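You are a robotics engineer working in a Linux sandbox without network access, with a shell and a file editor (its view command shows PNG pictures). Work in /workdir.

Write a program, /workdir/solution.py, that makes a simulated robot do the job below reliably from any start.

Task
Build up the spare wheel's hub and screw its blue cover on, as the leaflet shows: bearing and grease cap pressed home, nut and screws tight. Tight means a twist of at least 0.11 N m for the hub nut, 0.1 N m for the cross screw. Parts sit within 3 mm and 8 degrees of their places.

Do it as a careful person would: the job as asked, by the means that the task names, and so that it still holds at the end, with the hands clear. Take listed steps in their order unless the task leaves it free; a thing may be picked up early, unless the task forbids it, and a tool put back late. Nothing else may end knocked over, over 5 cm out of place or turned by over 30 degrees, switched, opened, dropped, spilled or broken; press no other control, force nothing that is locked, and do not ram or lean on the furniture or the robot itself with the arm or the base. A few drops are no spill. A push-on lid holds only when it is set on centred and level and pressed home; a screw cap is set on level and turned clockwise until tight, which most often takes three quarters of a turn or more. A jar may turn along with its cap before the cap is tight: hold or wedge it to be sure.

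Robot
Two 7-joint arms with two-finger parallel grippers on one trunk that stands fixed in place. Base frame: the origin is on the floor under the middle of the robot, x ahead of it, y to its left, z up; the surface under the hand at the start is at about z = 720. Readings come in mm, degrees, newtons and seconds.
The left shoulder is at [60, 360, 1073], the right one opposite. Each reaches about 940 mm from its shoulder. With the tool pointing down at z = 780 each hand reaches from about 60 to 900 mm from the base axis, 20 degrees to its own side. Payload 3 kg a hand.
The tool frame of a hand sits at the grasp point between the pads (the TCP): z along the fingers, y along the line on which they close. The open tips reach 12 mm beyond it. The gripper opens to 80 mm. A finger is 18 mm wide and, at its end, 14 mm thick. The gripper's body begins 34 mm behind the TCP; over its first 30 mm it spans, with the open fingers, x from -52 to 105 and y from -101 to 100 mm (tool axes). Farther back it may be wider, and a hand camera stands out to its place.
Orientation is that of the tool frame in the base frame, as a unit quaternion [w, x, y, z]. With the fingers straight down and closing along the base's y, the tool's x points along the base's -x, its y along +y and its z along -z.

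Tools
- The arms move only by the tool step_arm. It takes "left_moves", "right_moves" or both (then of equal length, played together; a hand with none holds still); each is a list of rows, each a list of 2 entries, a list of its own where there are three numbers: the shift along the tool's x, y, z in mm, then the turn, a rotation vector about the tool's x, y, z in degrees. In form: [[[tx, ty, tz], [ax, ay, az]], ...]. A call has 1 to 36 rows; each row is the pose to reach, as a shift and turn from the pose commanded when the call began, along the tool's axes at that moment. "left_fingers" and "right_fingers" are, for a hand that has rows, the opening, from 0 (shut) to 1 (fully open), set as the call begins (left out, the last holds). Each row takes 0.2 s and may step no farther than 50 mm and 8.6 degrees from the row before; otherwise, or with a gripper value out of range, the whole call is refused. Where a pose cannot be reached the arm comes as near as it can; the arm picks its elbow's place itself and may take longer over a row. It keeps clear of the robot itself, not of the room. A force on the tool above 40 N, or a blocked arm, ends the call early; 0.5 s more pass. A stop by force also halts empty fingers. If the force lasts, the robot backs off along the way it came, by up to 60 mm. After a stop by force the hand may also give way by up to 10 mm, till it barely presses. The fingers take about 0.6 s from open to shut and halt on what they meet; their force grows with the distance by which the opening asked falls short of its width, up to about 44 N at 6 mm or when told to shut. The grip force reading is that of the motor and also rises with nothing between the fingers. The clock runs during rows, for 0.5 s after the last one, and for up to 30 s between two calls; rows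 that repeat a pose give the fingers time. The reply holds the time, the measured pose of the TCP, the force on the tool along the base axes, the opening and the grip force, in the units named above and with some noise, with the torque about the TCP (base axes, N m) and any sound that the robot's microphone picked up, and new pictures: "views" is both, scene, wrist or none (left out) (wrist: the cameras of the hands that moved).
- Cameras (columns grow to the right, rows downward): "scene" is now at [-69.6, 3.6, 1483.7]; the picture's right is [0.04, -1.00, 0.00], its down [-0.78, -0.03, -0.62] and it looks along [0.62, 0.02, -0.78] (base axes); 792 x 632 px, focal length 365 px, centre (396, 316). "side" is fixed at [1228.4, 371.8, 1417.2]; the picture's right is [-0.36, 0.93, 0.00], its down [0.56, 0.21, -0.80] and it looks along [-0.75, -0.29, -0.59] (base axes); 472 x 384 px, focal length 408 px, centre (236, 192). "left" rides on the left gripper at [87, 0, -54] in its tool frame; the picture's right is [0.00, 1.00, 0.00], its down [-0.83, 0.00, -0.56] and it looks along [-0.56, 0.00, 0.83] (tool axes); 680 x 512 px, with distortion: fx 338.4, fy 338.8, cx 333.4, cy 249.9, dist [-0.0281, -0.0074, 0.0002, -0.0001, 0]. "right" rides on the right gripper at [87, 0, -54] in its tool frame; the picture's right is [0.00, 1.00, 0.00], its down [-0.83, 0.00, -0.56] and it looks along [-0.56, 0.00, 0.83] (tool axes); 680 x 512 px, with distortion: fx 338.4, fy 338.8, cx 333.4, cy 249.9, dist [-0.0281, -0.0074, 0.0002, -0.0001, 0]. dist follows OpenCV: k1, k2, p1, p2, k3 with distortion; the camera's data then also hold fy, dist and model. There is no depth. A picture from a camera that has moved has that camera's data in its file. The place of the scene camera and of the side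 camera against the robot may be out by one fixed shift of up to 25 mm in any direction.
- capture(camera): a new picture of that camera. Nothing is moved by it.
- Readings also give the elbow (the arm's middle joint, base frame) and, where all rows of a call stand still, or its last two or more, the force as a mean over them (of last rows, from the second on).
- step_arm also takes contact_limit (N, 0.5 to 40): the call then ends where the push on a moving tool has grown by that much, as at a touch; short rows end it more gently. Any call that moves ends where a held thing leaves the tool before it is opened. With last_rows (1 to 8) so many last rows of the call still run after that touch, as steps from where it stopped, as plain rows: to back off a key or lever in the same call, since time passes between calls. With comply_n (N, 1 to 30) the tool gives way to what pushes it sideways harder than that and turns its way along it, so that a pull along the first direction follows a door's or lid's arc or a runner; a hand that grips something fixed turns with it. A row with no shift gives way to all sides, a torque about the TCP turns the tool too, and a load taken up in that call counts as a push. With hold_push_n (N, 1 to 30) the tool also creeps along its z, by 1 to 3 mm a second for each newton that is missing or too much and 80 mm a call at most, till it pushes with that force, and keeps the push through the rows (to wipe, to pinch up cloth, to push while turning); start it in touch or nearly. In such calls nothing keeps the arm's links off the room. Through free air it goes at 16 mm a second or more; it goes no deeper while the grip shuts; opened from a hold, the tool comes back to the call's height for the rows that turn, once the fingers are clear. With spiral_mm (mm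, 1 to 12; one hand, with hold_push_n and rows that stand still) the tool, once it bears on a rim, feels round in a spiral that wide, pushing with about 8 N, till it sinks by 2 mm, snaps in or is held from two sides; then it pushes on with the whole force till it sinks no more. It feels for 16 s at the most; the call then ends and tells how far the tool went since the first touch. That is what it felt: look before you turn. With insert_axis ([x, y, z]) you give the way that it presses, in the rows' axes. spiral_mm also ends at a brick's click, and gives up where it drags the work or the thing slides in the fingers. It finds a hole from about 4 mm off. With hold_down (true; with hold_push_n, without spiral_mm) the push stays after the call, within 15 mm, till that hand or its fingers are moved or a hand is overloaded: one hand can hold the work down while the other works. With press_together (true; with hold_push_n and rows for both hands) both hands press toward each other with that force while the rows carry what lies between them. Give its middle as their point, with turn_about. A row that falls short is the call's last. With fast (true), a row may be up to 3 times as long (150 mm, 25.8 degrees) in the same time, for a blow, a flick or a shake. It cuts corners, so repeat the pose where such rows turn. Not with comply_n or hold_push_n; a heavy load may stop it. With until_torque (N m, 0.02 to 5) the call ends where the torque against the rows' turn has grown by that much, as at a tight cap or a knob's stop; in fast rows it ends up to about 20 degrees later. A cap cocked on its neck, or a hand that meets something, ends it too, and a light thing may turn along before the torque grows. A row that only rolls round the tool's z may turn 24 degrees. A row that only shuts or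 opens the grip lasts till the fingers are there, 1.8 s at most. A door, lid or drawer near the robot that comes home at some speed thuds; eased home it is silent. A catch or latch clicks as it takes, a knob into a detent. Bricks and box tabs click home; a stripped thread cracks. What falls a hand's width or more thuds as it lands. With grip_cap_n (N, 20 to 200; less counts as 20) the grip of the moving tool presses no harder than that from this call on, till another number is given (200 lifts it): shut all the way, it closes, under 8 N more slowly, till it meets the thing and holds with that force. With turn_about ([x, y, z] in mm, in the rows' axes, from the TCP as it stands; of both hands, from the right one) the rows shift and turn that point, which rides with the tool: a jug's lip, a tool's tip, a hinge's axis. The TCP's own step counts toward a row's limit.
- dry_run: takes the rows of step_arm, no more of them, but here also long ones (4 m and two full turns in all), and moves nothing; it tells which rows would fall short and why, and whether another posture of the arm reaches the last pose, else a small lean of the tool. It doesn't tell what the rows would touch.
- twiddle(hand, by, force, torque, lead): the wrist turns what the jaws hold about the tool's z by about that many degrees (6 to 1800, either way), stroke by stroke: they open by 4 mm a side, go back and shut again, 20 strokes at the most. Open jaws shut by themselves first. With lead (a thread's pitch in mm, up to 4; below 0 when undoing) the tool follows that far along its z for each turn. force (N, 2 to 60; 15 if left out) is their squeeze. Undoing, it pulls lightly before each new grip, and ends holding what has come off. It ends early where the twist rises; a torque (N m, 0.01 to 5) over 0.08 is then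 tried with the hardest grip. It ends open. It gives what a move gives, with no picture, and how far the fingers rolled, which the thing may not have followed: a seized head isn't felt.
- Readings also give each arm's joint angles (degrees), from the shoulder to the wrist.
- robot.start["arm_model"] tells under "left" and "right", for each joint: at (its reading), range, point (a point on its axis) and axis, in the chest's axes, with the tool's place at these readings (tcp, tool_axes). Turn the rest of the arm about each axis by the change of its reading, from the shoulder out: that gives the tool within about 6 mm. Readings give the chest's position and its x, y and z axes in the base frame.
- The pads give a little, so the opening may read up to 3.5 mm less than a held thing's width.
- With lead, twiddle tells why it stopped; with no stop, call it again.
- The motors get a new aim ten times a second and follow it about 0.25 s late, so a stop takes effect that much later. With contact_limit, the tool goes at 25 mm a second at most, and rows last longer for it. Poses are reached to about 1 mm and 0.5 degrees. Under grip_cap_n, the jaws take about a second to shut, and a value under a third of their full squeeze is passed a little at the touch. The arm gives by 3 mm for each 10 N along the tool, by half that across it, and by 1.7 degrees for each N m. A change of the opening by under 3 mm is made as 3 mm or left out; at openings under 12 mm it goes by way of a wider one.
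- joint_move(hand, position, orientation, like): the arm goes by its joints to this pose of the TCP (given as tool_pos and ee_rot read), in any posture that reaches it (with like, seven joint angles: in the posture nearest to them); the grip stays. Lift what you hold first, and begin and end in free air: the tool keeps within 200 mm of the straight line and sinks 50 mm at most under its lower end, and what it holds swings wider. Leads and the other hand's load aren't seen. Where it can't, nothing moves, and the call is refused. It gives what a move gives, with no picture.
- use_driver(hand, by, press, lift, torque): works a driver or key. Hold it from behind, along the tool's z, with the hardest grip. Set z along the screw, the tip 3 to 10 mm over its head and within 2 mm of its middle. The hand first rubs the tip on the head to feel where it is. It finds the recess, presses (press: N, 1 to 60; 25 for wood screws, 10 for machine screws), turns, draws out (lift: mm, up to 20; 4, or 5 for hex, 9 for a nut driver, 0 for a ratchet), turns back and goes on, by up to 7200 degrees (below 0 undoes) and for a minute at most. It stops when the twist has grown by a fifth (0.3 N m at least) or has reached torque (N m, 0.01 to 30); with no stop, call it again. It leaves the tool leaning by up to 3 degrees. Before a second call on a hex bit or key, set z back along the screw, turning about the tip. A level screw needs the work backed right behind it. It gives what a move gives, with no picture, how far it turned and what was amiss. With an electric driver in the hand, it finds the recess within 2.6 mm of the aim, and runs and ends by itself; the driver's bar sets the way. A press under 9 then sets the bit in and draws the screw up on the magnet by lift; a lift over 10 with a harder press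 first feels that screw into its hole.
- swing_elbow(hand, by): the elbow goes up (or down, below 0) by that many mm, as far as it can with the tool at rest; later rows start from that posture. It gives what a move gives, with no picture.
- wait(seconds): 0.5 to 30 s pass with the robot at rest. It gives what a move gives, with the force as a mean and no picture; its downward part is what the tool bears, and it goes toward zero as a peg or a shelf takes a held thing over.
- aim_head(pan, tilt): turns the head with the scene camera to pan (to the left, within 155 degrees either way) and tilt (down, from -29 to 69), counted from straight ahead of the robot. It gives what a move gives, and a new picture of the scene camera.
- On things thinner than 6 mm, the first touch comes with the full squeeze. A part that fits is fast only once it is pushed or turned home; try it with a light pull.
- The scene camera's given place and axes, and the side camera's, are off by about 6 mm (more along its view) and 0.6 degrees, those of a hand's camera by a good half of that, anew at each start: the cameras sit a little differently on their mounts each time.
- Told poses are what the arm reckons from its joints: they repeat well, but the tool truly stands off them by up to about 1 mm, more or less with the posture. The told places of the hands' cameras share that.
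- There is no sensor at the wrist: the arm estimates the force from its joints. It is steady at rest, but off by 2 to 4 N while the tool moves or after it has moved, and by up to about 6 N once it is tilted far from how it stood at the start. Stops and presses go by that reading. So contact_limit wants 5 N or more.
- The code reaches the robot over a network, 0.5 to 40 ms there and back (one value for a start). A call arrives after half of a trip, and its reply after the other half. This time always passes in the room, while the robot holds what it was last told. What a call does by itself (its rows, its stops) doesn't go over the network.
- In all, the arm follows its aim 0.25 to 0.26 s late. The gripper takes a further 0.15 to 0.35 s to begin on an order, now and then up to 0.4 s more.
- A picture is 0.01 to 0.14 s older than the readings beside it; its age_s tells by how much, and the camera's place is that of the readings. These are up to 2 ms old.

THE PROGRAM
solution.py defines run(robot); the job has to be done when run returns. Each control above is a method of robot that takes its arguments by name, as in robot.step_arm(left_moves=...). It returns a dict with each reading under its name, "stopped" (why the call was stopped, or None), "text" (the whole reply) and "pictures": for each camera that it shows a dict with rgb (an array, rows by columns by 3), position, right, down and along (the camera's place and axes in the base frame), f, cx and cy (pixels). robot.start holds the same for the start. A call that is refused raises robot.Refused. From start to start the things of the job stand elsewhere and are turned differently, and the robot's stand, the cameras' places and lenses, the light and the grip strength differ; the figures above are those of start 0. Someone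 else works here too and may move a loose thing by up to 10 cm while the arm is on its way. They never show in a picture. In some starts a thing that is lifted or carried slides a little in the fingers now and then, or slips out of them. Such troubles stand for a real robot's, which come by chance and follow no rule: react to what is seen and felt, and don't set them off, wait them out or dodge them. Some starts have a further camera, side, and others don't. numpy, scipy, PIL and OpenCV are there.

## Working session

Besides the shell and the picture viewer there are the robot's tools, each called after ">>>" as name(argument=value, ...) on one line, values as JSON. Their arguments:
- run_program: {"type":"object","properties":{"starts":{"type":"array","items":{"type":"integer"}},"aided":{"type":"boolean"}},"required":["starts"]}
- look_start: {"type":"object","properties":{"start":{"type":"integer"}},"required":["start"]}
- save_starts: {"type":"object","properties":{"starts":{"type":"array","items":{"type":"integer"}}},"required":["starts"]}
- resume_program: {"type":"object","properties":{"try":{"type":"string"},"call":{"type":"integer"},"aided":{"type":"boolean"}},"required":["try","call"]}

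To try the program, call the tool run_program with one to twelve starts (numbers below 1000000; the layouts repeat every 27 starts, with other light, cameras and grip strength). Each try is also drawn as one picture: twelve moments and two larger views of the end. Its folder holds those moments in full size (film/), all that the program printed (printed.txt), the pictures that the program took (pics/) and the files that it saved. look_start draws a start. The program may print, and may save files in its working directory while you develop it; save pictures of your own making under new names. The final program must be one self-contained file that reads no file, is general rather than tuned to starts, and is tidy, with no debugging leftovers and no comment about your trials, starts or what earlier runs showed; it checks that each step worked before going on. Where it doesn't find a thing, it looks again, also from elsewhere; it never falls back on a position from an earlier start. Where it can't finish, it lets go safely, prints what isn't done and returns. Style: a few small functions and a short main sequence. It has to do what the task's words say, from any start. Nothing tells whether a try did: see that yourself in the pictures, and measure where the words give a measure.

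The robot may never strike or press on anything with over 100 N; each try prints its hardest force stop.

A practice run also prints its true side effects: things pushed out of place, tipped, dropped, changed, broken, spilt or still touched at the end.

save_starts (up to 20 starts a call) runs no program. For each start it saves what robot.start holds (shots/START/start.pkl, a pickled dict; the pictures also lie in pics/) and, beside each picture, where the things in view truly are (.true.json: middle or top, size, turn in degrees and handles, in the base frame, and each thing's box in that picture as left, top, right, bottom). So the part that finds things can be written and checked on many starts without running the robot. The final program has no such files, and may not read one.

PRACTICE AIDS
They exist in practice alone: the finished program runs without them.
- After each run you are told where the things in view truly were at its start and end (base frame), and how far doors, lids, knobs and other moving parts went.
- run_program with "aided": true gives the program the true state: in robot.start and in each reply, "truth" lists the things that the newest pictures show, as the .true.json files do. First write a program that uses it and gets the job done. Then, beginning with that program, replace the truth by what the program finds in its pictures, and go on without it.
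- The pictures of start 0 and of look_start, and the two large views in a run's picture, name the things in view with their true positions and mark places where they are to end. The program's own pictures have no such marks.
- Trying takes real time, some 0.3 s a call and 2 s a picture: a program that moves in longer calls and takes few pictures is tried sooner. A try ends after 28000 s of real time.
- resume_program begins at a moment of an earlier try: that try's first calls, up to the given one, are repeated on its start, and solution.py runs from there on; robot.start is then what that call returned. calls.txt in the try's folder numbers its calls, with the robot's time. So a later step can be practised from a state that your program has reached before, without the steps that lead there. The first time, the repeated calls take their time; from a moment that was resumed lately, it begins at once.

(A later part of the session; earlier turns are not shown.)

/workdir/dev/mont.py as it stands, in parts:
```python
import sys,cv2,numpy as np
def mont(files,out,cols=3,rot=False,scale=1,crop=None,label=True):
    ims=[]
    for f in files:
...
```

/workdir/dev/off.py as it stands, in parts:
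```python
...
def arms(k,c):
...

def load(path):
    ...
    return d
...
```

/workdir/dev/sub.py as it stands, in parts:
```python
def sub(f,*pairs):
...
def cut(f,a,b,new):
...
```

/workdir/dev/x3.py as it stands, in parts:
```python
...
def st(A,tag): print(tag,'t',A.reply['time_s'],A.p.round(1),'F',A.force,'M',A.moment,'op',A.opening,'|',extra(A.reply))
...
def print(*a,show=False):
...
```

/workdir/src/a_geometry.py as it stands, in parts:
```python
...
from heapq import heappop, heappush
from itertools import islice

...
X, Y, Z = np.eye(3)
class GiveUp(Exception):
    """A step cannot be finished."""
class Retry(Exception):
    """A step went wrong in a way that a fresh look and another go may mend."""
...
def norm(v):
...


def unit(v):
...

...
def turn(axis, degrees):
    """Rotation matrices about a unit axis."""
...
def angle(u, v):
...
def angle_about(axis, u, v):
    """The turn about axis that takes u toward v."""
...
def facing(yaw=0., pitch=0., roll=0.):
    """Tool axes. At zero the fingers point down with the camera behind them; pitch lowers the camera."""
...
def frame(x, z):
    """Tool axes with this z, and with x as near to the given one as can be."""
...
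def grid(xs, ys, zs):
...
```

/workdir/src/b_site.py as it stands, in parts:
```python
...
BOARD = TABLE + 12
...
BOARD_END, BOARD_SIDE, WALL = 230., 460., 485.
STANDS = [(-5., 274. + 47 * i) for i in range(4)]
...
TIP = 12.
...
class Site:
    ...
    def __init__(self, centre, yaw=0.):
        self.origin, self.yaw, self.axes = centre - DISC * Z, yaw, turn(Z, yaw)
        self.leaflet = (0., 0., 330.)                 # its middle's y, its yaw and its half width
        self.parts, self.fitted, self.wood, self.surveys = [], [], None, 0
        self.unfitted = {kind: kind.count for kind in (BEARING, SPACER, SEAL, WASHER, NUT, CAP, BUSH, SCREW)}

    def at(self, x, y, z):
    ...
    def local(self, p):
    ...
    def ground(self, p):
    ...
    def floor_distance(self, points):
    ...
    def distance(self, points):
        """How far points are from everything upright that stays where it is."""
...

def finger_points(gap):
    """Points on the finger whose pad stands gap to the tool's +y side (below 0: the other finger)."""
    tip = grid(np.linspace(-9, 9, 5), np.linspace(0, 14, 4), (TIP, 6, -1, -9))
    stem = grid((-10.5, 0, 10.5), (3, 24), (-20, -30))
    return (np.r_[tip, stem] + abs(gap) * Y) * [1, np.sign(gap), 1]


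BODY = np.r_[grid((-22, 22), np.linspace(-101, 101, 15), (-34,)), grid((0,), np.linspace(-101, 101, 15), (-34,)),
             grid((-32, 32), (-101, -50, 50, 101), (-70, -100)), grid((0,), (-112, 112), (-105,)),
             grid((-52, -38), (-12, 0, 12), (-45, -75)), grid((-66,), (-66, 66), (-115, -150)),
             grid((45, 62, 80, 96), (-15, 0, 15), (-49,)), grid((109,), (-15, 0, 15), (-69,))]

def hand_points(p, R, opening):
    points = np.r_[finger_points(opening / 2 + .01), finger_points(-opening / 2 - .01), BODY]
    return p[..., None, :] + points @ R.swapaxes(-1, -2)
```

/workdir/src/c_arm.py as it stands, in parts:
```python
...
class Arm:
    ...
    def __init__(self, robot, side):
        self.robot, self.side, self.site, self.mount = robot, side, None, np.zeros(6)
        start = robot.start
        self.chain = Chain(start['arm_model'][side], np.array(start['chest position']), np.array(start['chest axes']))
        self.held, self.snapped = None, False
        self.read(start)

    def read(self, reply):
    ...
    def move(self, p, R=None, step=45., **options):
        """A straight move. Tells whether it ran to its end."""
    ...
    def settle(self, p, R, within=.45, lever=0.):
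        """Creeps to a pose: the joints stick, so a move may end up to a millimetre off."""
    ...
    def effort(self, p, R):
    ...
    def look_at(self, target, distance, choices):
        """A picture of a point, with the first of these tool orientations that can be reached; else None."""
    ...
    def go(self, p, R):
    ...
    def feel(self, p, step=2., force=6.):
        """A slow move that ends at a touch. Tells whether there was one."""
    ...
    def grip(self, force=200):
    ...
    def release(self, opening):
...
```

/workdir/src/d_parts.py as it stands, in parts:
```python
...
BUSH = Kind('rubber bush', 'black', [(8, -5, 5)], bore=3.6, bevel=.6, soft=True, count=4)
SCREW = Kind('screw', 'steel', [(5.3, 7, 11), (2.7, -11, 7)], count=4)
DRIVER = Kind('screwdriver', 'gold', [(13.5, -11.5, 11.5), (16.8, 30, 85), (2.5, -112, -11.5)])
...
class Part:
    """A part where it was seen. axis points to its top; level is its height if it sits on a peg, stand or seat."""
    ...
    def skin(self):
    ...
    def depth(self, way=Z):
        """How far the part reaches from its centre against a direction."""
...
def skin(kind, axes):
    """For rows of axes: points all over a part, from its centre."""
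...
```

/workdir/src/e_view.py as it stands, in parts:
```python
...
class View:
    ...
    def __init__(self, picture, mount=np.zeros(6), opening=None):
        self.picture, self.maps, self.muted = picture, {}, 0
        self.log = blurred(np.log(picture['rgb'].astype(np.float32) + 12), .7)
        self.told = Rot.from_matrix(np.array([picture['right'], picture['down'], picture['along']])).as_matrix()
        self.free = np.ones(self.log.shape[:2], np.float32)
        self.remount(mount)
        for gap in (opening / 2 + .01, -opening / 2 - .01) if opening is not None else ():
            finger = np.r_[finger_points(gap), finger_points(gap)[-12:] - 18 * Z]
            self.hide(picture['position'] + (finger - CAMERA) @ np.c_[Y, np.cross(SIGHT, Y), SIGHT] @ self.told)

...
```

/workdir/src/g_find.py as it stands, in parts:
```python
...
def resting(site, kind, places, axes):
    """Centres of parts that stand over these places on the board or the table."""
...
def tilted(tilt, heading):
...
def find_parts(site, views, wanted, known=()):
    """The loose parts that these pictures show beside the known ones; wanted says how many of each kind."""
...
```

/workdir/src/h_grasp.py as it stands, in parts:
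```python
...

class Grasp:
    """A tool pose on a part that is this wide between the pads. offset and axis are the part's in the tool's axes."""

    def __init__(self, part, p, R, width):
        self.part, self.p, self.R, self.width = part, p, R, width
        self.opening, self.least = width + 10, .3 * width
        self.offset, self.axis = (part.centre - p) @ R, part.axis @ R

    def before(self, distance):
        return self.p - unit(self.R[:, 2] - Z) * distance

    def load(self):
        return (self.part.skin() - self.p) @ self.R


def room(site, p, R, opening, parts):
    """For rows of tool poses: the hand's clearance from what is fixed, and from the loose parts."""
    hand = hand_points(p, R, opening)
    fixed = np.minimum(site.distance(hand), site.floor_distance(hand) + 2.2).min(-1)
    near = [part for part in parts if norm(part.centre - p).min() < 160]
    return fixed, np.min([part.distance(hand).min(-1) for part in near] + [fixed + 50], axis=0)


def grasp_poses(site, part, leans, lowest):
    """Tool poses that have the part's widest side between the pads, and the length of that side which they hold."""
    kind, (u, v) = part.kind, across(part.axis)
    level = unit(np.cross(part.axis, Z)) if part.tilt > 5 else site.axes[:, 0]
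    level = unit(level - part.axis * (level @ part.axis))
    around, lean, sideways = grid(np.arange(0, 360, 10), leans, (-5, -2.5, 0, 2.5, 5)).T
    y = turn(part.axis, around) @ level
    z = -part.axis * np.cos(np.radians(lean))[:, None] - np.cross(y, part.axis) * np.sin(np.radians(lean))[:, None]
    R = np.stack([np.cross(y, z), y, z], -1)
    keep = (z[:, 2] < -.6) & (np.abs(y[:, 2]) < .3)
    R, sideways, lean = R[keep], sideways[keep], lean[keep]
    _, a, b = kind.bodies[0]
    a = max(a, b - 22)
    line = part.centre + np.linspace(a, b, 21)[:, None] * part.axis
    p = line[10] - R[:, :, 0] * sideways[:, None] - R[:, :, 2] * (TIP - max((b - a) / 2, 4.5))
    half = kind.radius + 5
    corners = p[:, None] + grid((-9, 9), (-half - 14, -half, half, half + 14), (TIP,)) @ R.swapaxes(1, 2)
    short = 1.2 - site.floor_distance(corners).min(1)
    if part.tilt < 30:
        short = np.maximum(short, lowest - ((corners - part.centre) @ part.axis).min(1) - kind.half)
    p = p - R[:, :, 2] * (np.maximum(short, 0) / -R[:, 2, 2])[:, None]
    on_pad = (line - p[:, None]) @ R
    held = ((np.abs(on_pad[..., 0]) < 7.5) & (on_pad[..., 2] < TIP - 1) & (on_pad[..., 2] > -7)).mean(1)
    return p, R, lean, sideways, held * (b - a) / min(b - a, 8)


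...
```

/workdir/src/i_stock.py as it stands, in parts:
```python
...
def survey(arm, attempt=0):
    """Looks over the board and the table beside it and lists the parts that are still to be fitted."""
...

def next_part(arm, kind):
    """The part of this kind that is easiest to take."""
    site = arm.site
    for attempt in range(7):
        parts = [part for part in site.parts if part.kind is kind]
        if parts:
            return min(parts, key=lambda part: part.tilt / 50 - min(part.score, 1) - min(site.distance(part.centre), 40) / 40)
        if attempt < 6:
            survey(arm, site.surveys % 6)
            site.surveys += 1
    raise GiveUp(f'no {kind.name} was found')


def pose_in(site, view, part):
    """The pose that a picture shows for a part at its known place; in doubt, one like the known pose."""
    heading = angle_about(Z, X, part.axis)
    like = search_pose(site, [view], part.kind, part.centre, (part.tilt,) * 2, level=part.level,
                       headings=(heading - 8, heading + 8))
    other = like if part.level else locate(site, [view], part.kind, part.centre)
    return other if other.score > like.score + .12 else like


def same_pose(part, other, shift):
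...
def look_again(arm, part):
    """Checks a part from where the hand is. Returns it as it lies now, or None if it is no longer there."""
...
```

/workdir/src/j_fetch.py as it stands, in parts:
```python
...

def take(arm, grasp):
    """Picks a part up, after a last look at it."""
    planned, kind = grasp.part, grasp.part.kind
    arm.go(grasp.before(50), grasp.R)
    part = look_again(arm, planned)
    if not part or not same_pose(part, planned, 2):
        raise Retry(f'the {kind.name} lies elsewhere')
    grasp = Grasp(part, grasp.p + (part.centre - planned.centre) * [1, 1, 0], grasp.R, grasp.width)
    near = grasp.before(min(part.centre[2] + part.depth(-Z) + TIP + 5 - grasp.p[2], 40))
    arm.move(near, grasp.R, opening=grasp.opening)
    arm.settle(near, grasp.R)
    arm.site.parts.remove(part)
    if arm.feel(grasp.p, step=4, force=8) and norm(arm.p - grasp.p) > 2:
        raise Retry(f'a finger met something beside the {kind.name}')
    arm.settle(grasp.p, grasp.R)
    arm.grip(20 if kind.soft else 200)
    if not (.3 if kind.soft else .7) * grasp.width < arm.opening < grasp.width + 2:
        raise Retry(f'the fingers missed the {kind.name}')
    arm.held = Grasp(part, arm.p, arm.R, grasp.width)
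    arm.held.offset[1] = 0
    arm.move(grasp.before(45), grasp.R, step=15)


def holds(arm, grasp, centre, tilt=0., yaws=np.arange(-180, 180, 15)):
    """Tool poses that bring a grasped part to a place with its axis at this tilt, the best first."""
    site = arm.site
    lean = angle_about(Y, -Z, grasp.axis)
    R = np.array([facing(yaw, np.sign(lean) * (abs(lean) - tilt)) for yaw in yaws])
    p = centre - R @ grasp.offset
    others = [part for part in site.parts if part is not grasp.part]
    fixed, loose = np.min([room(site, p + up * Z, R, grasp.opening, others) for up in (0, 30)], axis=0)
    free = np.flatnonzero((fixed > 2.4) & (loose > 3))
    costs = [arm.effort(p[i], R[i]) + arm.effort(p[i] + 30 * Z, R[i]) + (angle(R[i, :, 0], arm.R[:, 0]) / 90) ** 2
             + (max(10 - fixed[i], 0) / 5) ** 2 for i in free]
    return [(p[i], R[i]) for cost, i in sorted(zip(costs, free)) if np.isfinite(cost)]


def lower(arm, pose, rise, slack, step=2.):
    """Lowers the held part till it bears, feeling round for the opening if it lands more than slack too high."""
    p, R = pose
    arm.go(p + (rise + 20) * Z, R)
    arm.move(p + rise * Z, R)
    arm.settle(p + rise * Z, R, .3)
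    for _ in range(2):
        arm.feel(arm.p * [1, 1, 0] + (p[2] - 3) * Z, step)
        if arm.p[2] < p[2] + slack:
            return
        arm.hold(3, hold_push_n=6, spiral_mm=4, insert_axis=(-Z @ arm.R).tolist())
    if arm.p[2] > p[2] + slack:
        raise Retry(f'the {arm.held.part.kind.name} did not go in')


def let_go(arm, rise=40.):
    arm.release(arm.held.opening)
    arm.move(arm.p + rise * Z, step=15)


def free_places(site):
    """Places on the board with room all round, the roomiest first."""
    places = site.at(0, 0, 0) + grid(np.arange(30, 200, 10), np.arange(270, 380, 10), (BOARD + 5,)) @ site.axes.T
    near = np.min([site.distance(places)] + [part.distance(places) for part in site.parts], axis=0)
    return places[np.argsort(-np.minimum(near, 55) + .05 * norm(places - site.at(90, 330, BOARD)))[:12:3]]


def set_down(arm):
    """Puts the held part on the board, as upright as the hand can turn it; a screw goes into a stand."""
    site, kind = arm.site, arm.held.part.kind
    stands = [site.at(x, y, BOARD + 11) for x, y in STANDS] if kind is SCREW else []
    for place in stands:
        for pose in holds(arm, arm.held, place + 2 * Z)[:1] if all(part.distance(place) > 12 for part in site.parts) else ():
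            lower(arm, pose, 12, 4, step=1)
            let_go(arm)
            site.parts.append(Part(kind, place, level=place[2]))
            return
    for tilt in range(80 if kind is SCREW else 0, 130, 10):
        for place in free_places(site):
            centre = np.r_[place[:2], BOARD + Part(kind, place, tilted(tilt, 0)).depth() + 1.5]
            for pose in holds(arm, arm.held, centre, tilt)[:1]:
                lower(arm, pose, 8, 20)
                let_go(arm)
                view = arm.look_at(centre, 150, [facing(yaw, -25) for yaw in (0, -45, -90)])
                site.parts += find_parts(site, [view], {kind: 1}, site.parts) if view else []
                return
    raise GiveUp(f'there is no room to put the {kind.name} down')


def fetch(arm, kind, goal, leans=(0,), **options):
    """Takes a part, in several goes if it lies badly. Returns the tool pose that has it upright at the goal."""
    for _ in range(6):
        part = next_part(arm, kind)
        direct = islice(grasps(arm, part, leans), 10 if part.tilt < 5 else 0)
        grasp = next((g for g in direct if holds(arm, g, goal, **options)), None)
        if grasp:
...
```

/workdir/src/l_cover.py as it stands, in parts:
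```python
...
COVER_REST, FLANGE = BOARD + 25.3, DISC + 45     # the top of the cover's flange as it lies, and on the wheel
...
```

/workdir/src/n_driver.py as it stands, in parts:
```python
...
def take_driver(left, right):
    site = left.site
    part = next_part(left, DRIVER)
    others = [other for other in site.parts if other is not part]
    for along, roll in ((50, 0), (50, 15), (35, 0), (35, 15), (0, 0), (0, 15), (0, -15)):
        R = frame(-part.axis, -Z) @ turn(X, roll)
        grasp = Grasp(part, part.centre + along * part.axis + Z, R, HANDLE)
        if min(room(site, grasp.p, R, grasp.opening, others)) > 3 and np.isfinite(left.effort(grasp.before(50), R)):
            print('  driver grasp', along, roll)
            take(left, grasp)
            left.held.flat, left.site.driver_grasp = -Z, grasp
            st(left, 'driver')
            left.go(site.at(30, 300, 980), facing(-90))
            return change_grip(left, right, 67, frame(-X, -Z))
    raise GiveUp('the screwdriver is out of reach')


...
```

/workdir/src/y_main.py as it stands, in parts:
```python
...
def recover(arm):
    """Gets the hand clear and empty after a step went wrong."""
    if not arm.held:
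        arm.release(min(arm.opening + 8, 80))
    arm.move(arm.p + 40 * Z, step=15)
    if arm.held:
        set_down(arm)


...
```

View /workdir/runs/047_start7/film.png

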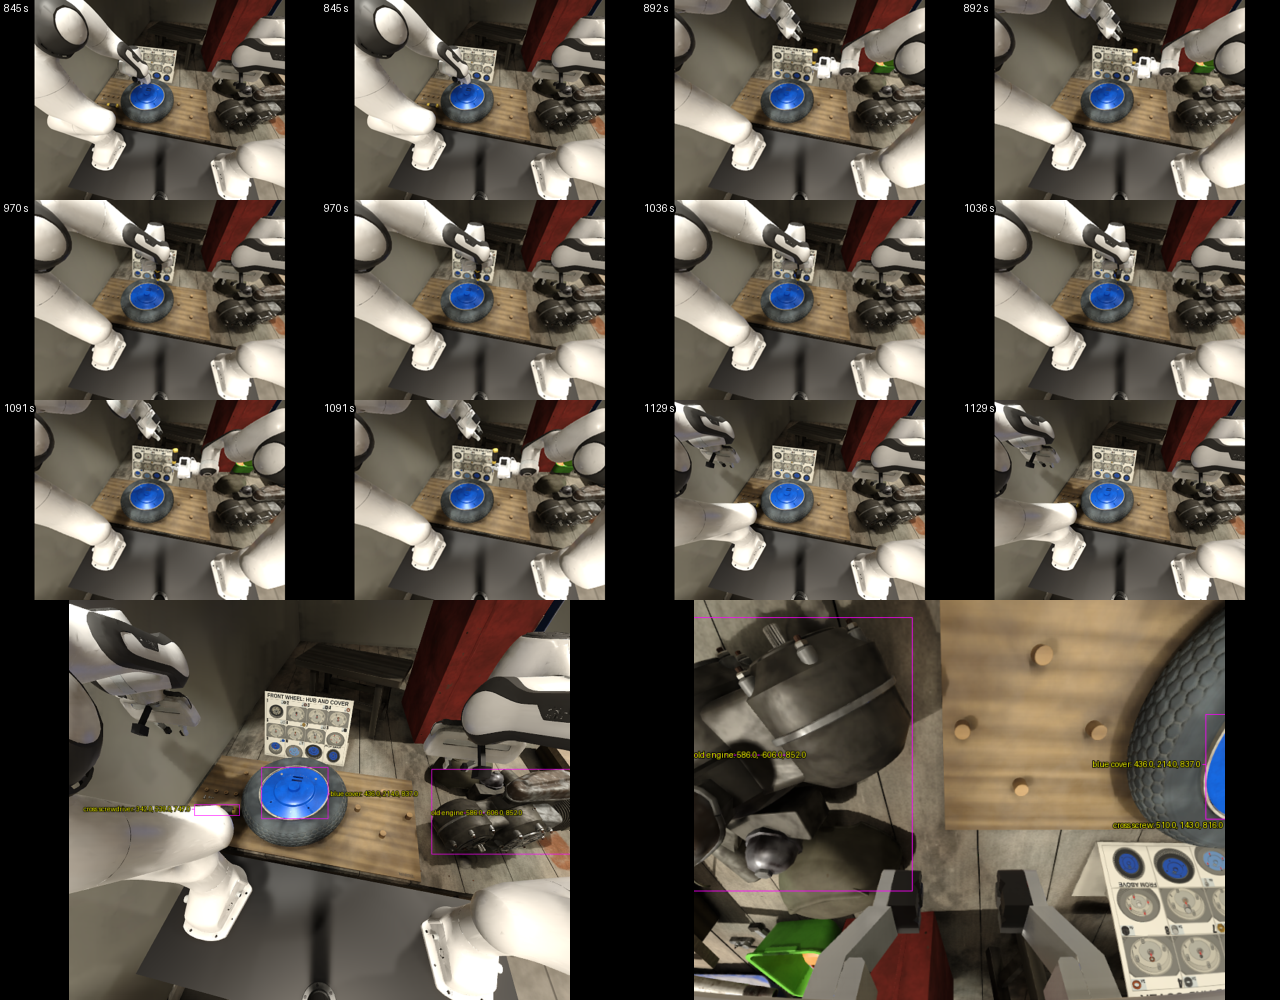

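```bash
cd /workdir; python dev/p1.py 2>&1 | cut -c1-200; cat > /tmp/a.py <<'EOF'
import json,glob
for k in (0,4,6):
    for f in sorted(glob.glob(f'/workdir/shots/{k}/pics/*.true.json'))[:1]:
        j=json.load(open(f)); j=j if isinstance(j,list) else j['things']
        print(k,[t for t in j if t['name']=='cross screw'][:1])
EOF
python /tmp/a.py; ls runs | tr '\n' ' '; du -sh runs
```

```text
723 734 2.0 1 90.0 32.0 25.0 [ 5.   3.   6.2  9.4 10.9] 735 [8.9 3.6 4.2] [ 42.  48. -77.] [-91.  22. -36.]
723 734 2.0 -1 90.0 32.0 25.0 [ 5.   3.   6.2  9.4 10.9] 735 [3.3 2.5 inf] [-42.  48. -77.] [ 91.  22. -36.]
723 738 0.8 1 88.0 30.0 22.0 [ 3.   4.5  6.   9.  10.5] 738 [8.  3.  3.7] [ 39.  45. -80.] [-92.  22. -32.]
723 738 0.8 -1 92.0 30.0 22.0 [ 3.   4.5  6.   9.  10.5] 738 [3.5 2.7 inf] [-39.  45. -80.] [ 92.  22. -32.]
725 734 2.6 1 90.0 32.0 25.0 [ 6.3  6.6  8.2 11.4 12.9] 737 [8.8 3.6 4.1] [ 42.  48. -77.] [-91.  22. -36.]
725 734 2.6 -1 90.0 32.0 25.0 [ 6.3  6.6  8.2 11.4 12.9] 737 [3.3 2.4 inf] [-42.  48. -77.] [ 91.  22. -36.]
725 738 2.5 1 90.0 32.0 22.0 [ 5.8  6.6  8.2 11.4 12.9] 739 [7.9 3.  3.6] [ 37.  49. -79.] [-93.  20. -32.]
725 738 2.5 -1 90.0 32.0 22.0 [ 5.8  6.6  8.2 11.4 12.9] 739 [3.4 2.5 inf] [-37.  49. -79.] [ 93.  20. -32.]
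725 742 1.2 1 86.0 30.0 19.0 [ 5.   6.5  8.  11.  12.5] 742 [7.4 3.2 3.3] [ 36.  45. -82.] [-93.  23. -28.]
725 742 1.2 -1 94.0 30.0 19.0 [ 5.   6.5  8.  11.  12.5] 742 [3.6 2.8 inf] [-36.  45. -82.] [ 93.  23. -28.]
727 734 3.4 1 94.0 34.0 22.0 [ 7.8  8.7 10.4 13.7 15.4] 737 [7.6 3.7 3.7] [ 34.  54. -77.] [-94.  14. -31.]
727 734 3.4 -1 86.0 34.0 22.0 [ 7.8  8.7 10.4 13.7 15.4] 737 [3.3 2.3 inf] [-34.  54. -77.] [ 94.  14. -31.]
727 738 3.3 1 90.0 32.0 25.0 [ 7.   8.6 10.2 13.4 14.9] 739 [8.7 3.5 4. ] [ 42.  48. -77.] [-91.  22. -36.]
727 738 3.3 -1 90.0 32.0 25.0 [ 7.   8.6 10.2 13.4 14.9] 739 [3.2 2.3 inf] [-42.  48. -77.] [ 91.  22. -36.]
727 742 1.9 1 88.0 30.0 22.0 [ 7.   8.5 11.5 13.  16. ] 742 [7.8 2.9 3.6] [ 39.  45. -80.] [-92.  22. -32.]
727 742 1.9 -1 92.0 30.0 22.0 [ 7.   8.5 11.5 13.  16. ] 742 [3.3 2.6 inf] [-39.  45. -80.] [ 92.  22. -32.]
727 745 0.8 1 82.0 28.0 13.0 [ 7.   8.4 11.2 12.6 15.5] 746 [4.5 4.1 2.8] [ 29.  42. -86.] [-95.  24. -20.]
727 745 0.8 -1 98.0 28.0 13.0 [ 7.   8.4 11.2 12.6 15.5] 746 [3.7 3.1 inf] [-29.  42. -86.] [ 95.  24. -20.]
0 [{'name': 'cross screw', 'centre': [510.0, 536.0, 724.0], 'size': [11.0, 11.0, 22.0], 'yaw': 71.0, 'tilt': 81, 'foot_top_z': [716.0, 732.0], 'box': [414, 211, 425, 225]}]
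4 [{'name': 'cross screw', 'centre': [525.0, 529.0, 730.0], 'size': [11.0, 11.0, 22.0], 'yaw': 71.0, 'tilt': 38, 'foot_top_z': [718.0, 742.0], 'box': [415, 260, 425, 269]}]
6 [{'name': 'cross screw', 'centre': [470.0, 447.0, 736.0], 'size': [11.0, 11.0, 22.0], 'yaw': 103.0, 'tilt': 80, 'foot_top_z': [729.0, 743.0], 'box': [364, 251, 380, 260]}]
003_start0 004_start0 005_start0 007_start0 008_start1 008_start20 008_start22 008_start4 008_start6 009_start7 010_start7 011_start7 012_start7 013_start7 014_start7 015_start7 016_start7 017_start7 018_start7 019_start7 020_start7 021_start7 022_start7 023_start7 024_start7 025_start7 026_start7 027_start7 028_start7 029_start7 030_start7 031_start7 032_start7 033_start7 034_start7 035_start0 035_start22 036_start1 036_start14 036_start17 036_start18 036_start19 036_start20 036_start21 036_start23 036_start3 036_start4 036_start6 036_start8 037_start7 038_start10 038_start7 039_start10 039_start11 039_start15 039_start25 039_start26 039_start7 040_start7 041_start7 042_start7 043_start7 044_start7 045_start7 046_start7 047_start7 709M	runs
```

```bash
cd /workdir; cat > dev/p2.py <<'EOF'
exec(open('/workdir/dev/off.py').read())
for c in ((437,65),(537,65),(587,65),(437,215),(537,165)):
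    L,R,S=arms(7,c); S.leaflet=(0,0,225)
    for slope,yaw in ((35,0),(45,0),(45,20),(32,20),(35,40),(60,0)):
      for cam in (1,-1):
        z=turn(Z,-yaw)@np.array([0,np.cos(np.radians(slope)),-np.sin(np.radians(slope))])
        Rr=frame(cam*Z,z); out=[]
        for x in (-100,0,100,200,260,300):
            p=S.at(x,481,722.5)-183*z
            out.append('%4.1f/%2.0f'%(L.effort(p,Rr),room(S,p,Rr,30,[])[0]))
        print(c,slope,yaw,cam,*out)
EOF
python dev/p2.py
```

```text
(437, 65) 35 0 1  1.8/14  2.0/16  1.0/14  0.3/15  inf/-17  inf/-41
(437, 65) 35 0 -1  2.1/11  3.0/-5  3.3/11  6.1/15  inf/-5  inf/-13
(437, 65) 45 0 1  2.0/66  0.4/68  0.3/66  0.2/49  0.3/ 7  inf/-14
(437, 65) 45 0 -1  3.6/28  5.7/14  4.8/28  4.1/49  3.6/18  inf/ 1
(437, 65) 45 20 1  4.8/77  3.9/63  0.7/67  0.5/86  0.4/49  0.3/24
(437, 65) 45 20 -1  4.8/77  3.7/33  4.6/24  4.4/51  3.6/49  3.1/24
(437, 65) 32 20 1  inf/20  3.9/-2  inf/-1  1.6/18  0.6/21  0.6/ 2
(437, 65) 32 20 -1  inf/28  4.1/17  3.8/ 5  9.0/32  8.4/21  7.9/ 2
(437, 65) 35 40 1  inf/66  8.6/46  1.5/23  0.9/29  0.9/42  0.8/56
(437, 65) 35 40 -1  inf/47  8.6/46  1.8/40  2.0/40  2.8/35  3.9/36
(437, 65) 60 0 1  inf/36  0.5/36  0.2/36  0.1/36  0.1/36  0.1/36
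(437, 65) 60 0 -1  5.4/73  inf/73  3.1/73  1.7/73  1.2/62  0.9/39
(537, 65) 35 0 1  1.0/14  2.0/16  0.9/14  0.2/15  inf/-17  inf/-41
(537, 65) 35 0 -1  2.0/11  4.3/-5  6.4/11  5.0/15  inf/-5  inf/-13
(537, 65) 45 0 1  0.4/66  0.3/68  0.2/66  0.2/49  0.3/ 7  inf/-14
(537, 65) 45 0 -1  5.7/28  4.8/14  4.1/28  3.1/49  2.4/18  inf/ 1
(537, 65) 45 20 1  3.9/77  0.7/63  0.5/67  0.3/86  0.3/49  0.3/24
(537, 65) 45 20 -1  3.7/77  4.6/33  4.4/24  3.1/51  2.2/49  1.6/24
(537, 65) 32 20 1  2.5/20  2.0/-2  inf/-1  1.5/18  0.5/21  0.5/ 2
(537, 65) 32 20 -1  2.7/28  2.9/17  inf/ 5  7.9/32  7.1/21  6.3/ 2
(537, 65) 35 40 1  8.6/66  1.5/46  0.9/23  0.8/29  0.8/42  0.7/56
(537, 65) 35 40 -1  8.6/47  1.8/46  2.0/40  3.9/40  6.6/35  6.4/36
(537, 65) 60 0 1  0.5/36  0.2/36  0.1/36  0.1/36  0.1/36  0.1/36
(537, 65) 60 0 -1  inf/73  3.1/73  1.7/73  0.9/73  0.6/62  0.4/39
(587, 65) 35 0 1  1.0/14  2.0/16  0.9/14  0.2/15  inf/-17  inf/-41
(587, 65) 35 0 -1  2.6/11  7.7/-5  6.0/11  4.3/15  inf/-5  inf/-13
(587, 65) 45 0 1  0.3/66  0.2/68  0.2/66  0.2/49  0.3/ 7  inf/-14
(587, 65) 45 0 -1  5.1/28  4.5/14  3.6/28  2.4/49  1.4/18  inf/ 1
(587, 65) 45 20 1  3.5/77  0.6/63  0.4/67  0.3/86  0.3/49  0.2/24
(587, 65) 45 20 -1  4.0/77  5.0/33  3.7/24  2.4/51  1.5/49  0.9/24
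(587, 65) 32 20 1  1.9/20  1.9/-2  inf/-1  1.5/18  0.5/21  0.8/ 2
(587, 65) 32 20 -1  2.5/28  3.5/17  inf/ 5  7.3/32  6.1/21  5.0/ 2
(587, 65) 35 40 1  2.6/66  1.0/46  0.9/23  0.8/29  0.7/42  1.2/56
(587, 65) 35 40 -1  2.7/47  1.7/46  2.7/40  6.5/40  6.3/35  5.3/36
(587, 65) 60 0 1  0.3/36  0.2/36  0.1/36  0.1/36  0.1/36  inf/36
(587, 65) 60 0 -1  inf/73  2.3/73  1.3/73  0.7/73  0.3/62  inf/39
(437, 215) 35 0 1  2.6/14  2.9/16  1.2/14  0.4/15  inf/-17  inf/-41
(437, 215) 35 0 -1  2.9/11  4.3/-5  7.0/11  6.0/15  inf/-5  inf/-13
(437, 215) 45 0 1  1.9/66  1.5/68  0.4/66  0.3/49  0.4/ 7  inf/-14
(437, 215) 45 0 -1  3.4/28  4.5/14  4.4/28  3.4/49  2.8/18  inf/ 1
(437, 215) 45 20 1  4.2/77  1.6/63  0.8/67  0.9/86  0.6/49  0.4/24
(437, 215) 45 20 -1  4.4/77  4.0/33  2.6/24  3.6/51  3.9/49  2.8/24
(437, 215) 32 20 1  7.4/20  3.1/-2  inf/-1  1.8/18  0.8/21  0.8/ 2
(437, 215) 32 20 -1  7.4/28  3.1/17  3.9/ 5  4.3/32 10.2/21  9.1/ 2
(437, 215) 35 40 1  inf/66  inf/46  2.1/23  1.3/29  1.2/42  1.1/56
(437, 215) 35 40 -1  inf/47  inf/46  2.2/40  1.8/40  2.1/35  2.5/36
(437, 215) 60 0 1  1.4/36  0.4/36  0.2/36  0.2/36  0.1/36  0.1/36
(437, 215) 60 0 -1  2.7/73  4.6/73  1.7/73  0.7/73  0.4/62  0.3/39
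(537, 165) 35 0 1  1.1/14  2.1/16  1.0/14  0.3/15  inf/-17  inf/-41
(537, 165) 35 0 -1  2.3/11  7.6/-5  6.2/11  4.7/15  inf/-5  inf/-13
(537, 165) 45 0 1  0.7/66  0.4/68  0.3/66  0.2/49  0.3/ 7  inf/-14
(537, 165) 45 0 -1  5.8/28  4.5/14  3.6/28  2.5/49  1.8/18  inf/ 1
(537, 165) 45 20 1  1.8/77  0.7/63  0.6/67  0.4/86  0.3/49  0.3/24
(537, 165) 45 20 -1  4.7/77  3.0/33  4.5/24  2.9/51  1.9/49  1.3/24
(537, 165) 32 20 1  1.8/20  2.2/-2  inf/-1  1.8/18  0.6/21  0.7/ 2
(537, 165) 32 20 -1  1.8/28  2.9/17  inf/ 5  8.6/32  7.4/21  6.5/ 2
(537, 165) 35 40 1  8.6/66  1.6/46  1.2/23  1.0/29  0.9/42  0.8/56
(537, 165) 35 40 -1  8.6/47  1.8/46  1.8/40  2.8/40  4.6/35  6.1/36
(537, 165) 60 0 1  2.9/36  0.2/36  0.2/36  0.1/36  0.1/36  0.1/36
(537, 165) 60 0 -1  inf/73  2.3/73  1.0/73  0.5/73  0.2/62  0.1/39
```

```bash
cd /workdir; cat dev/f1.sh; sed -n 1,60p dev/f1.py; grep -l "grasps(" dev/*.py; cat dev/v6.py | head -40
```

```text
export OMP_NUM_THREADS=1 OPENBLAS_NUM_THREADS=1; (python dev/f1.py 0 22 1 14 17 18 19 > /tmp/a.txt &  python dev/f1.py 20 21 23 3 4 6 8 >/tmp/b.txt; wait); cat /tmp/a.txt /tmp/b.txt
exec(open('/workdir/dev/off.py').read())
KINDS={'ball bearing':BEARING,'spacer':SPACER,'dust seal':SEAL,'hub nut':NUT,'grease cap':CAP,'rubber bush':BUSH,'cross screw':SCREW}
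paths=sorted(glob.glob('runs/03[56]_start*/data.pkl'))
if len(sys.argv)>1: paths=[p for p in paths if p.split('start')[1].split('/')[0] in sys.argv[1:]]
for path in paths:
    d=load(path); W=views(d,'wheel'); x=np.r_[np.zeros(6),d['left'][0]+DISC*Z,0]; x,_=fit(W,wheel_model,x,[3,3,4,.4,.4,.4,5,5,1.5,.05],(12,8,5,3,2,2)); d['left']=(x[6:9]-DISC*Z,); V=views(d,'parts',mount=x[:6]); T=[t for t in truths(d) if t['name'] in KINDS]; site=Site(d['left'][0]+DISC*Z)
    T=[t for t in T if not (t['name']=='cross screw' and t['tilt']<3)]
    off=(site.origin-[t for t in truths(d) if t['name']=='spare wheel'][0]['centre'])*[1,1,0]
    t0=time.time(); site.wood=wood_tint(site,V)
    known=[Part(WASHER,site.at(*PEG,743))]+[Part(SCREW,t['centre']) for t in truths(d) if t['name']=='cross screw' and t['tilt']<3]
    kinds={k:k.count for k in KINDS.values()}; kinds[SCREW]=sum(t['name']=='cross screw' for t in T)
    P=find_parts(site,V,kinds,known); out=[]
    for t in T:
        c=[p for p in P if p.kind is KINDS[t['name']] and norm(p.centre-t['centre'])<8]
        n=t['name'].split()[-1][:4]; tt=t['tilt'] if n=='scre' else min(t['tilt'],180-t['tilt'])
        if not c: out.append('MISS:%s%s/%d'%(n,site.local(np.array(t['centre'])).round(),t['tilt'])); continue
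        p=c[0]; P.remove(p); e=p.centre-t['centre']-off
        out.append('%s %.2f'%(n,p.score)+(' !%s %d/%d'%(e,p.tilt,tt) if norm(e)>1.7 or abs(p.tilt-tt)>8 else ''))
    print(path[9:16],'%.0fs'%(time.time()-t0),' | '.join(out),*['FALSE:%s%s%.2f'%(p.kind.name,site.local(p.centre).round(),p.score) for p in P])
dev/t4.py
exec(open('/workdir/dev/off.py').read())
ims=[]
for k in map(int,sys.argv[1:]):
    d=load(glob.glob(f'runs/03[56]_start{k}/data.pkl')[0]); V=views(d,'parts'); site=Site(d['left'][0]+DISC*Z); site.wood=wood_tint(site,V)
    P,m,seen=top_view(site,V,5); m=blurred(m,.7)
    f=lambda a: np.ascontiguousarray(a.swapaxes(0,1)[::-1][:290,60:540])
    ims.append(f((np.sqrt(m/180).clip(0,1)*255).astype(np.uint8)[:,:,::-1]))
    for c in ('black','steel'): ims.append(f(cv2.cvtColor((colour_map(m,c,site.wood)*255).astype(np.uint8),cv2.COLOR_GRAY2BGR)))
mont(ims,'v/ortho.png',cols=3,scale=1)
```

```bash
cd /workdir; cp -r src /tmp/src_bak1; cat > /tmp/ed.py <<'EOF'
exec(open('/workdir/dev/sub.py').read())
cut('h_grasp.py','class Grasp:','def room(','''class Grasp:
    """A tool pose on a part that is this wide between the pads. offset, axis and up are in the tool's axes."""

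    def __init__(self, part, p, R, width, square=True):
        self.part, self.p, self.R, self.width, self.square = part, p, R, width, square
        self.opening, self.least = width + 10, .3 * width if square else 2.5
        self.offset, self.axis, self.up = (part.centre - p) @ R, part.axis @ R, Z @ R

    def before(self, distance):
        return self.p - unit(self.R[:, 2] - Z) * distance

    def load(self):
        return (self.part.skin() - self.p) @ self.R


''')
cut('h_grasp.py','def grasp_poses(',None,'''def toes(p, R, width):
    """For rows of tool poses: the corners of the fingertips, opened for parts of these widths."""
    corners = grid((-9, 9), (-14, -1e-3, 1e-3, 14), (TIP,))
    corners = corners + np.sign(corners * Y) * (width / 2 + 5)[:, None, None]
    return p[:, None] + corners @ R.swapaxes(1, 2)


def square_poses(site, part, leans):
    """Tool poses with the pads along a part's round side, at these angles to its axis; their widths and costs."""
    kind = part.kind
    level = unit(np.cross(part.axis, Z)) if part.tilt > 5 else site.axes[:, 0]
    level = unit(level - part.axis * (level @ part.axis))
    around, lean, sideways = grid(np.arange(0, 360, 10), leans, (-5, -2.5, 0, 2.5, 5)).T
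    y = turn(part.axis, around) @ level
    z = -part.axis * np.cos(np.radians(lean))[:, None] - np.cross(y, part.axis) * np.sin(np.radians(lean))[:, None]
    keep = (z[:, 2] < -.55) & (np.abs(y[:, 2]) < .3)
    R, sideways = np.stack([np.cross(y, z), y, z], -1)[keep], sideways[keep]
    _, a, b = kind.bodies[0]
    a, width = max(a, b - 22), np.full(len(R), 2. * kind.radius)
    line = part.centre + np.linspace(a, b, 21)[:, None] * part.axis
    p = line[10] - R[:, :, 0] * sideways[:, None] - R[:, :, 2] * (TIP - max((b - a) / 2, 4.5))
    corners = toes(p, R, width)
    short = 1.2 - site.floor_distance(corners).min(1)
    if part.tilt < 30:
        short = np.maximum(short, -9 - ((corners - part.centre) @ part.axis).min(1) - kind.half)
    p = p - R[:, :, 2] * (np.maximum(short, 0) / -R[:, 2, 2])[:, None]
    hold = on_pads(line, p, R) * (b - a) / min(b - a, 8)
    return p, R, width, (sideways / 5) ** 2 + np.where(hold < .4, np.inf, 6 * (1 - np.minimum(hold, 1)) ** 2)


def pinch_poses(site, part):
    """Level pinches from any side with the fingertips down by the floor, which can move a part but not right it."""
    yaw, pitch, sideways = grid(np.arange(-180, 180, 10), np.arange(-50, 36, 5), (-6, -3, 0, 3, 6)).T
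    R, points = facing(yaw, pitch), part.skin()
    along = R[:, :, 1] @ (points - part.centre).T
    width, middle = np.ptp(along, axis=1), (along.max(1) + along.min(1)) / 2
    p = part.centre + R[:, :, 1] * middle[:, None] + np.cross(R[:, :, 1], Z) * sideways[:, None]
    p -= R[:, :, 2] * TIP + R[:, :, 0] * np.clip(pitch / 5, -6, 6)[:, None]
    corners = toes(p, R, width)
    p[:, 2] += np.maximum((site.ground(corners) + 1.2 - corners[..., 2]).max(1), -6)
    hold, slant = on_pads(points, p, R), np.sin(2 * np.radians(angle(R[:, :, 1], part.axis)))
    return p, R, width, 4 * slant ** 2 + np.where(hold < .25, np.inf, 12 * (1 - np.minimum(hold, .8)) ** 2)


def on_pads(points, p, R):
    """For rows of tool poses: the share of the points that lie between the pads."""
    q = (points - p[:, None]) @ R
    return ((np.abs(q[..., 0]) < 7.5) & (q[..., 2] < TIP - 1) & (q[..., 2] > -7)).mean(1)


def grasps(arm, part, leans=None, alone=False):
    """Grasps that are free and in reach, the best first: square ones at these leans, or else pinches."""
    site = arm.site
    others = [other for other in site.parts if other is not part and not alone]
    p, R, width, cost = pinch_poses(site, part) if leans is None else square_poses(site, part, leans)
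    cost += (angle(R[:, :, 2], -Z) / 30) ** 2 + (R[:, 2, 1] / .12) ** 2
    for failed in site.failures:
        cost += 5 * (norm(p - failed.p) < 10) * (norm((R - failed.R).reshape(-1, 9)) < .6)
    body = p[:, None] + BODY @ R.swapaxes(1, 2)
    cost[(site.local(body)[..., 1].max(1) > WALL - 2.5) | (site.floor_distance(body).min(1) < 2)] = np.inf
    order = np.argsort(cost)[:min(np.isfinite(cost).sum(), 700)]
    if not len(order):
        return
    p, R, width, cost = p[order], R[order], width[order], cost[order]
    for back in (0, 12, 35):
        fixed, loose = room(site, p - unit(R[:, :, 2] - Z) * back, R, width + 10, others)
        cost += (np.maximum(7 - fixed, 0) / 3) ** 2 + (np.maximum(6 - loose, 0) / 3) ** 2
        cost[(fixed < 2.4) | (loose < .5)] = np.inf
    order = np.argsort(cost)[:np.isfinite(cost).sum()]
    for batch in range(0, min(len(order), 240), 40):
        for total, i in sorted((cost[i] + .6 * arm.effort(p[i], R[i]), i) for i in order[batch:batch + 40]):
            grasp = Grasp(part, p[i], R[i], width[i], leans is not None)
            if np.isfinite(total) and np.isfinite(arm.effort(grasp.before(50), R[i])):
                yield grasp


def any_grasp(arm, part, alone=False):
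    """A grasp that can at least move a part, or None."""
    return next(chain(grasps(arm, part, np.arange(-150, 151, 10), alone), grasps(arm, part, None, alone)), None)
''')
sub('a_geometry.py','from itertools import islice','from itertools import chain, islice')
cut('b_site.py','def finger_points(','BODY =','''FINGER = np.r_[grid(np.linspace(-9, 9, 5), np.linspace(0, 14, 4), (TIP, 6, -1, -9)),
               grid((-10.5, 0, 10.5), (3, 24), (-20, -30))]
''')
cut('b_site.py','def hand_points(',None,'''def hand_points(p, R, opening):
    """For tool poses and openings, single or in rows: points on the fingers and on the hand's body."""
    spread = np.r_[0 * FINGER + Y, 0 * FINGER - Y, 0 * BODY] * np.asarray(opening)[..., None, None] / 2
    return p[..., None, :] + (np.r_[FINGER, FINGER * [1, -1, 1], BODY] + spread) @ R.swapaxes(-1, -2)
''')
sub('b_site.py',"self.parts, self.fitted, self.wood, self.surveys = [], [], None, 0","self.parts, self.fitted, self.failures, self.wood, self.surveys = [], [], [], None, 0")
sub('e_view.py',"""        for gap in (opening / 2 + .01, -opening / 2 - .01) if opening is not None else ():
            finger = np.r_[finger_points(gap), finger_points(gap)[-12:] - 18 * Z]
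""","""        for side in (1, -1) if opening is not None else ():
            finger = (np.r_[FINGER, FINGER[-12:] - 18 * Z] + opening / 2 * Y) * [1, side, 1]
""")
cut('i_stock.py','def next_part(','def pose_in(','''def parts_of(arm, kind):
    """The known parts of a kind, the easiest first. Looks round if there is none."""
    site = arm.site
    for attempt in range(7):
        parts = [part for part in site.parts if part.kind is kind]
        if parts:
            return sorted(parts, key=lambda part: part.tilt / 50 - min(part.score, 1) - min(site.distance(part.centre) / 40, 1))
        if attempt < 6:
            survey(arm, site.surveys % 6)
            site.surveys += 1
    raise GiveUp(f'no {kind.name} was found')


def look_for(arm, kind, place, distance=150):
    """Looks from two sides for a part that has come to lie near a place, and adds it to the list."""
    site = arm.site
    yaw = -110 if site.local(place)[0] > 200 else -70 if site.local(place)[1] > 380 else -10
    views = [arm.look_at(place, distance, [facing(yaw + side + a, b) for b in (-28, -15, -40) for a in (0, 25, -25, 50, -50)])
             for side in (25, -25)]
    found = find_parts(site, [view for view in views if view], {kind: 1}, site.parts) if any(views) else []
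    site.parts += found
    return found


''')
cut('j_fetch.py','def take(','def lower(','''def take(arm, grasp):
    """Picks a part up, after a last look at it."""
    site, planned, kind = arm.site, grasp.part, grasp.part.kind
    arm.go(grasp.before(50), grasp.R)
    part = look_again(arm, planned)
    if not part or not same_pose(part, planned, 2):
        raise Retry(f'the {kind.name} lies elsewhere')
    grasp = Grasp(part, grasp.p + (part.centre - planned.centre) * [1, 1, 0], grasp.R, grasp.width, grasp.square)
    near = grasp.before(min(part.centre[2] + part.depth(-Z) + TIP + 5 - grasp.p[2], 40))
    arm.move(near, grasp.R, opening=grasp.opening)
    arm.settle(near, grasp.R)
    site.parts.remove(part)
    site.failures.append(grasp)
    arm.lost = part
    if arm.feel(grasp.p, step=4, force=8) and norm(arm.p - grasp.p) > 2:
        raise Retry(f'a finger met something beside the {kind.name}')
    arm.settle(grasp.p, grasp.R)
    arm.grip(20 if kind.soft else 200)
    st(arm, '  grip %s sq %d pitch %d w %.1f' % (kind.name, grasp.square, angle_about(grasp.R[:, 1], grasp.R[:, 2], -Z), grasp.width))
    if not (.7 * grasp.width if grasp.square and not kind.soft else grasp.least) < arm.opening < grasp.width + 2:
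        raise Retry(f'the fingers missed the {kind.name}')
    arm.held = Grasp(part, arm.p, arm.R, grasp.width, grasp.square)
    arm.held.offset[1] *= not grasp.square
    arm.move(grasp.before(45), grasp.R, step=15)
    site.failures.pop()


def holds(arm, grasp, place, tilt=0., yaws=np.arange(-180, 180, 15), standing=False):
    """Tool poses that bring a part's middle to a place, or stand it there, the best first. tilt None: as it lay."""
    site = arm.site
    lean = angle_about(Y, -Z, grasp.up if tilt is None else grasp.axis)
    R = facing(np.array(yaws), np.sign(lean) * (abs(lean) - (tilt or 0)))
    p = place - R @ grasp.offset
    if standing:
        p[:, 2] = place[2] - (grasp.load() @ R[0, 2]).min()
    others = [part for part in site.parts if part is not grasp.part]
    fixed, loose = np.min([room(site, p + up * Z, R, grasp.opening, others) for up in (0, 30)], axis=0)
    free = np.flatnonzero((fixed > 2.4) & (loose > 3))
    costs = [arm.effort(p[i], R[i]) + arm.effort(p[i] + 30 * Z, R[i]) + (angle(R[i, :, 0], arm.R[:, 0]) / 90) ** 2
             + (max(10 - fixed[i], 0) / 5) ** 2 for i in free]
    return [(p[i], R[i]) for cost, i in sorted(zip(costs, free)) if np.isfinite(cost)]


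''')
cut('j_fetch.py','def let_go(',None,'''def let_go(arm, rise=40.):
    arm.release(arm.held.opening)
    arm.lost = None
    arm.move(arm.p + rise * Z, step=15)


def free_places(site):
    """Places just over the board with room all round, the roomiest first."""
    places = site.at(0, 0, 0) + grid(np.arange(30, 200, 10), np.arange(270, 380, 10), (BOARD + 1.5,)) @ site.axes.T
    near = np.min([site.distance(places)] + [part.distance(places) for part in site.parts], axis=0)
    return places[np.argsort(-np.minimum(near, 55) + .05 * norm(places - site.at(90, 330, BOARD)))[:12:3]]


def upright_spot(arm, grasp):
    """A tool pose that stands a grasped part on the board, or a screw in a stand; None if there is none."""
    site, screw = arm.site, grasp.part.kind is SCREW
    places = [site.at(x, y, BOARD + 2) for x, y in STANDS] if screw else free_places(site)
    places = [place for place in places if all(part.distance(place) > 9 for part in site.parts if part is not grasp.part)]
    return next((pose for place in places if grasp.square for pose in holds(arm, grasp, place, standing=True)), None)


def righting_grasp(arm, part):
    """A grasp by which a part can be stood upright in the open, or None."""
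    for most in (20, 40, 50, 70):
        for grasp in islice(grasps(arm, part, np.arange(-most, most + 1, 10)), 0, 60, 5):
            if upright_spot(arm, grasp):
                return grasp


def lying_spot(arm, grasp):
    """A tool pose that lays a grasped part down as it lay, if it can be where it is easy to right."""
    poses = [pose for place in free_places(arm.site) for pose in holds(arm, grasp, place, None, standing=True)]
    for p, R in poses[:24:2]:
        if righting_grasp(arm, Part(grasp.part.kind, p + R @ grasp.offset - 1.5 * Z, R @ grasp.axis)):
            return p, R
    if not poses:
        raise GiveUp(f'there is no room to put the {grasp.part.kind.name} down')
    return poses[0]


def set_down(arm):
    """Puts the held part down in the open, upright if the hand can turn it so."""
    grasp, kind = arm.held, arm.held.part.kind
    pose = upright_spot(arm, grasp)
    into_stand = pose and kind is SCREW
    p, R = pose or lying_spot(arm, grasp)
    print('  set down', kind.name, bool(pose), arm.site.local(p).round())
    lower(arm, (p, R), *((12, 4, 1) if into_stand else (8, 20)))
    let_go(arm)
    centre = p + R @ grasp.offset - 2 * Z
    if into_stand:
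        arm.site.parts.append(Part(kind, centre, level=BOARD + 11))
    else:
        look_for(arm, kind, centre)


def shifting_grasp(arm, parts):
    """A grasp that improves how one of these parts lies, or moves another out of its way; None if there is none."""
    for plan in (righting_grasp, any_grasp):
        for grasp in filter(None, (plan(arm, part) for part in parts)):
            return grasp
    for blocked in filter(None, (any_grasp(arm, part, alone=True) for part in parts)):
        hand = hand_points(blocked.p, blocked.R, blocked.opening)
        for other in sorted(arm.site.parts, key=lambda other: other.distance(hand).min()):
            if other is not blocked.part and other.kind is not DRIVER and other.distance(hand).min() < 5:
                for grasp in filter(None, [any_grasp(arm, other)]):
                    return grasp


def fetch(arm, kind, goal, leans=(0,), **options):
    """Takes a part, in several goes if it lies badly. Returns the tool pose that has it upright at the goal."""
    for _ in range(8):
        parts = parts_of(arm, kind)
        direct = (grasp for part in parts if part.tilt < 5 for grasp in islice(grasps(arm, part, leans), 10))
        for grasp in direct:
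            if holds(arm, grasp, goal, **options):
                take(arm, grasp)
                for pose in holds(arm, arm.held, goal, **options):
                    return pose
                raise Retry(f'the {kind.name} is not held well')
        grasp = shifting_grasp(arm, parts)
        if grasp:
            take(arm, grasp)
            set_down(arm)
        else:
            rake_out(arm)
    raise Retry(f'the {kind.name} could not be brought upright')
''')
sub('c_arm.py',"self.held, self.snapped = None, False","self.other, self.held, self.lost, self.snapped = None, None, None, False")
sub('n_driver.py',"next_part(left, DRIVER)","parts_of(left, DRIVER)[0]")
sub('y_main.py',"""    arm.move(arm.p + 40 * Z, step=15)
    if arm.held:
        set_down(arm)
""","""    if arm.p[2] < FLANGE + 60:
        arm.move(arm.p + 40 * Z, step=15)
    if arm.held:
        set_down(arm)
    elif arm.lost:
        part, arm.lost = arm.lost, None
        look_for(arm, part.kind, part.centre)
""")
EOF
python /tmp/ed.py
cat > dev/p3.py <<'EOF'
exec(open('/workdir/dev/off.py').read())
L,R,S=arms(7,(537,65)); S.leaflet=(0,0,225)
def code(part):
    S.parts=[part]
    if righting_grasp(L,part): return 'R'
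    g=any_grasp(L,part)
    return '-' if not g else 's' if g.square else 'p'
t0=time.time()
for x,y in eval(sys.argv[1]):
    out=''
    for h in range(0,360,30):
        a=tilted(80,h); c=resting(S,SCREW,S.at(x,y,0)[None],a[None])[0]
        out+=code(Part(SCREW,c,a))
    out+=' '
    for h in range(0,180,45):
        a=tilted(90,h); c=resting(S,BUSH,S.at(x,y,0)[None],a[None])[0]
        out+=code(Part(BUSH,c,a))
    out+=' '+code(Part(BUSH,resting(S,BUSH,S.at(x,y,0)[None],Z[None])[0]))
    print(x,y,out,'%.0fs'%(time.time()-t0),flush=True)
EOF
export OMP_NUM_THREADS=1 OPENBLAS_NUM_THREADS=1; (python dev/p3.py "[(90,330),(-50,350),(0,245),(80,410),(80,430),(80,445),(80,456)]" > /tmp/a.txt 2>&1 & python dev/p3.py "[(244,356),(260,455),(260,465),(260,470),(275,470),(275,476),(-86,451)]" >/tmp/b.txt 2>&1; wait); cat /tmp/a.txt /tmp/b.txt
```

```text
90 330 RRRsRRRsssRR Rsss R 6s
-50 350 RsRsRsRRRsRR ssss R 14s
0 245 pppRRppp-s-p p-s- - 25s
80 410 ppssspppRRRp psss R 30s
80 430 ppssspppRRRp ppsp R 34s
80 445 pppsppppRRRp ppsp R 38s
80 456 pppppppppRpp ppsp R 42s
244 356 ssppppspppps sppp R 8s
260 455 -pppp---pRpp ppsp R 10s
260 465 --------pRpp ppsp p 11s
260 470 ---------R-- ---- - 13s
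275 470 ---------R-- ---- - 14s
275 476 ------------ ---- - 15s
-86 451 pppsppppRRRp ppsp R 19s
```

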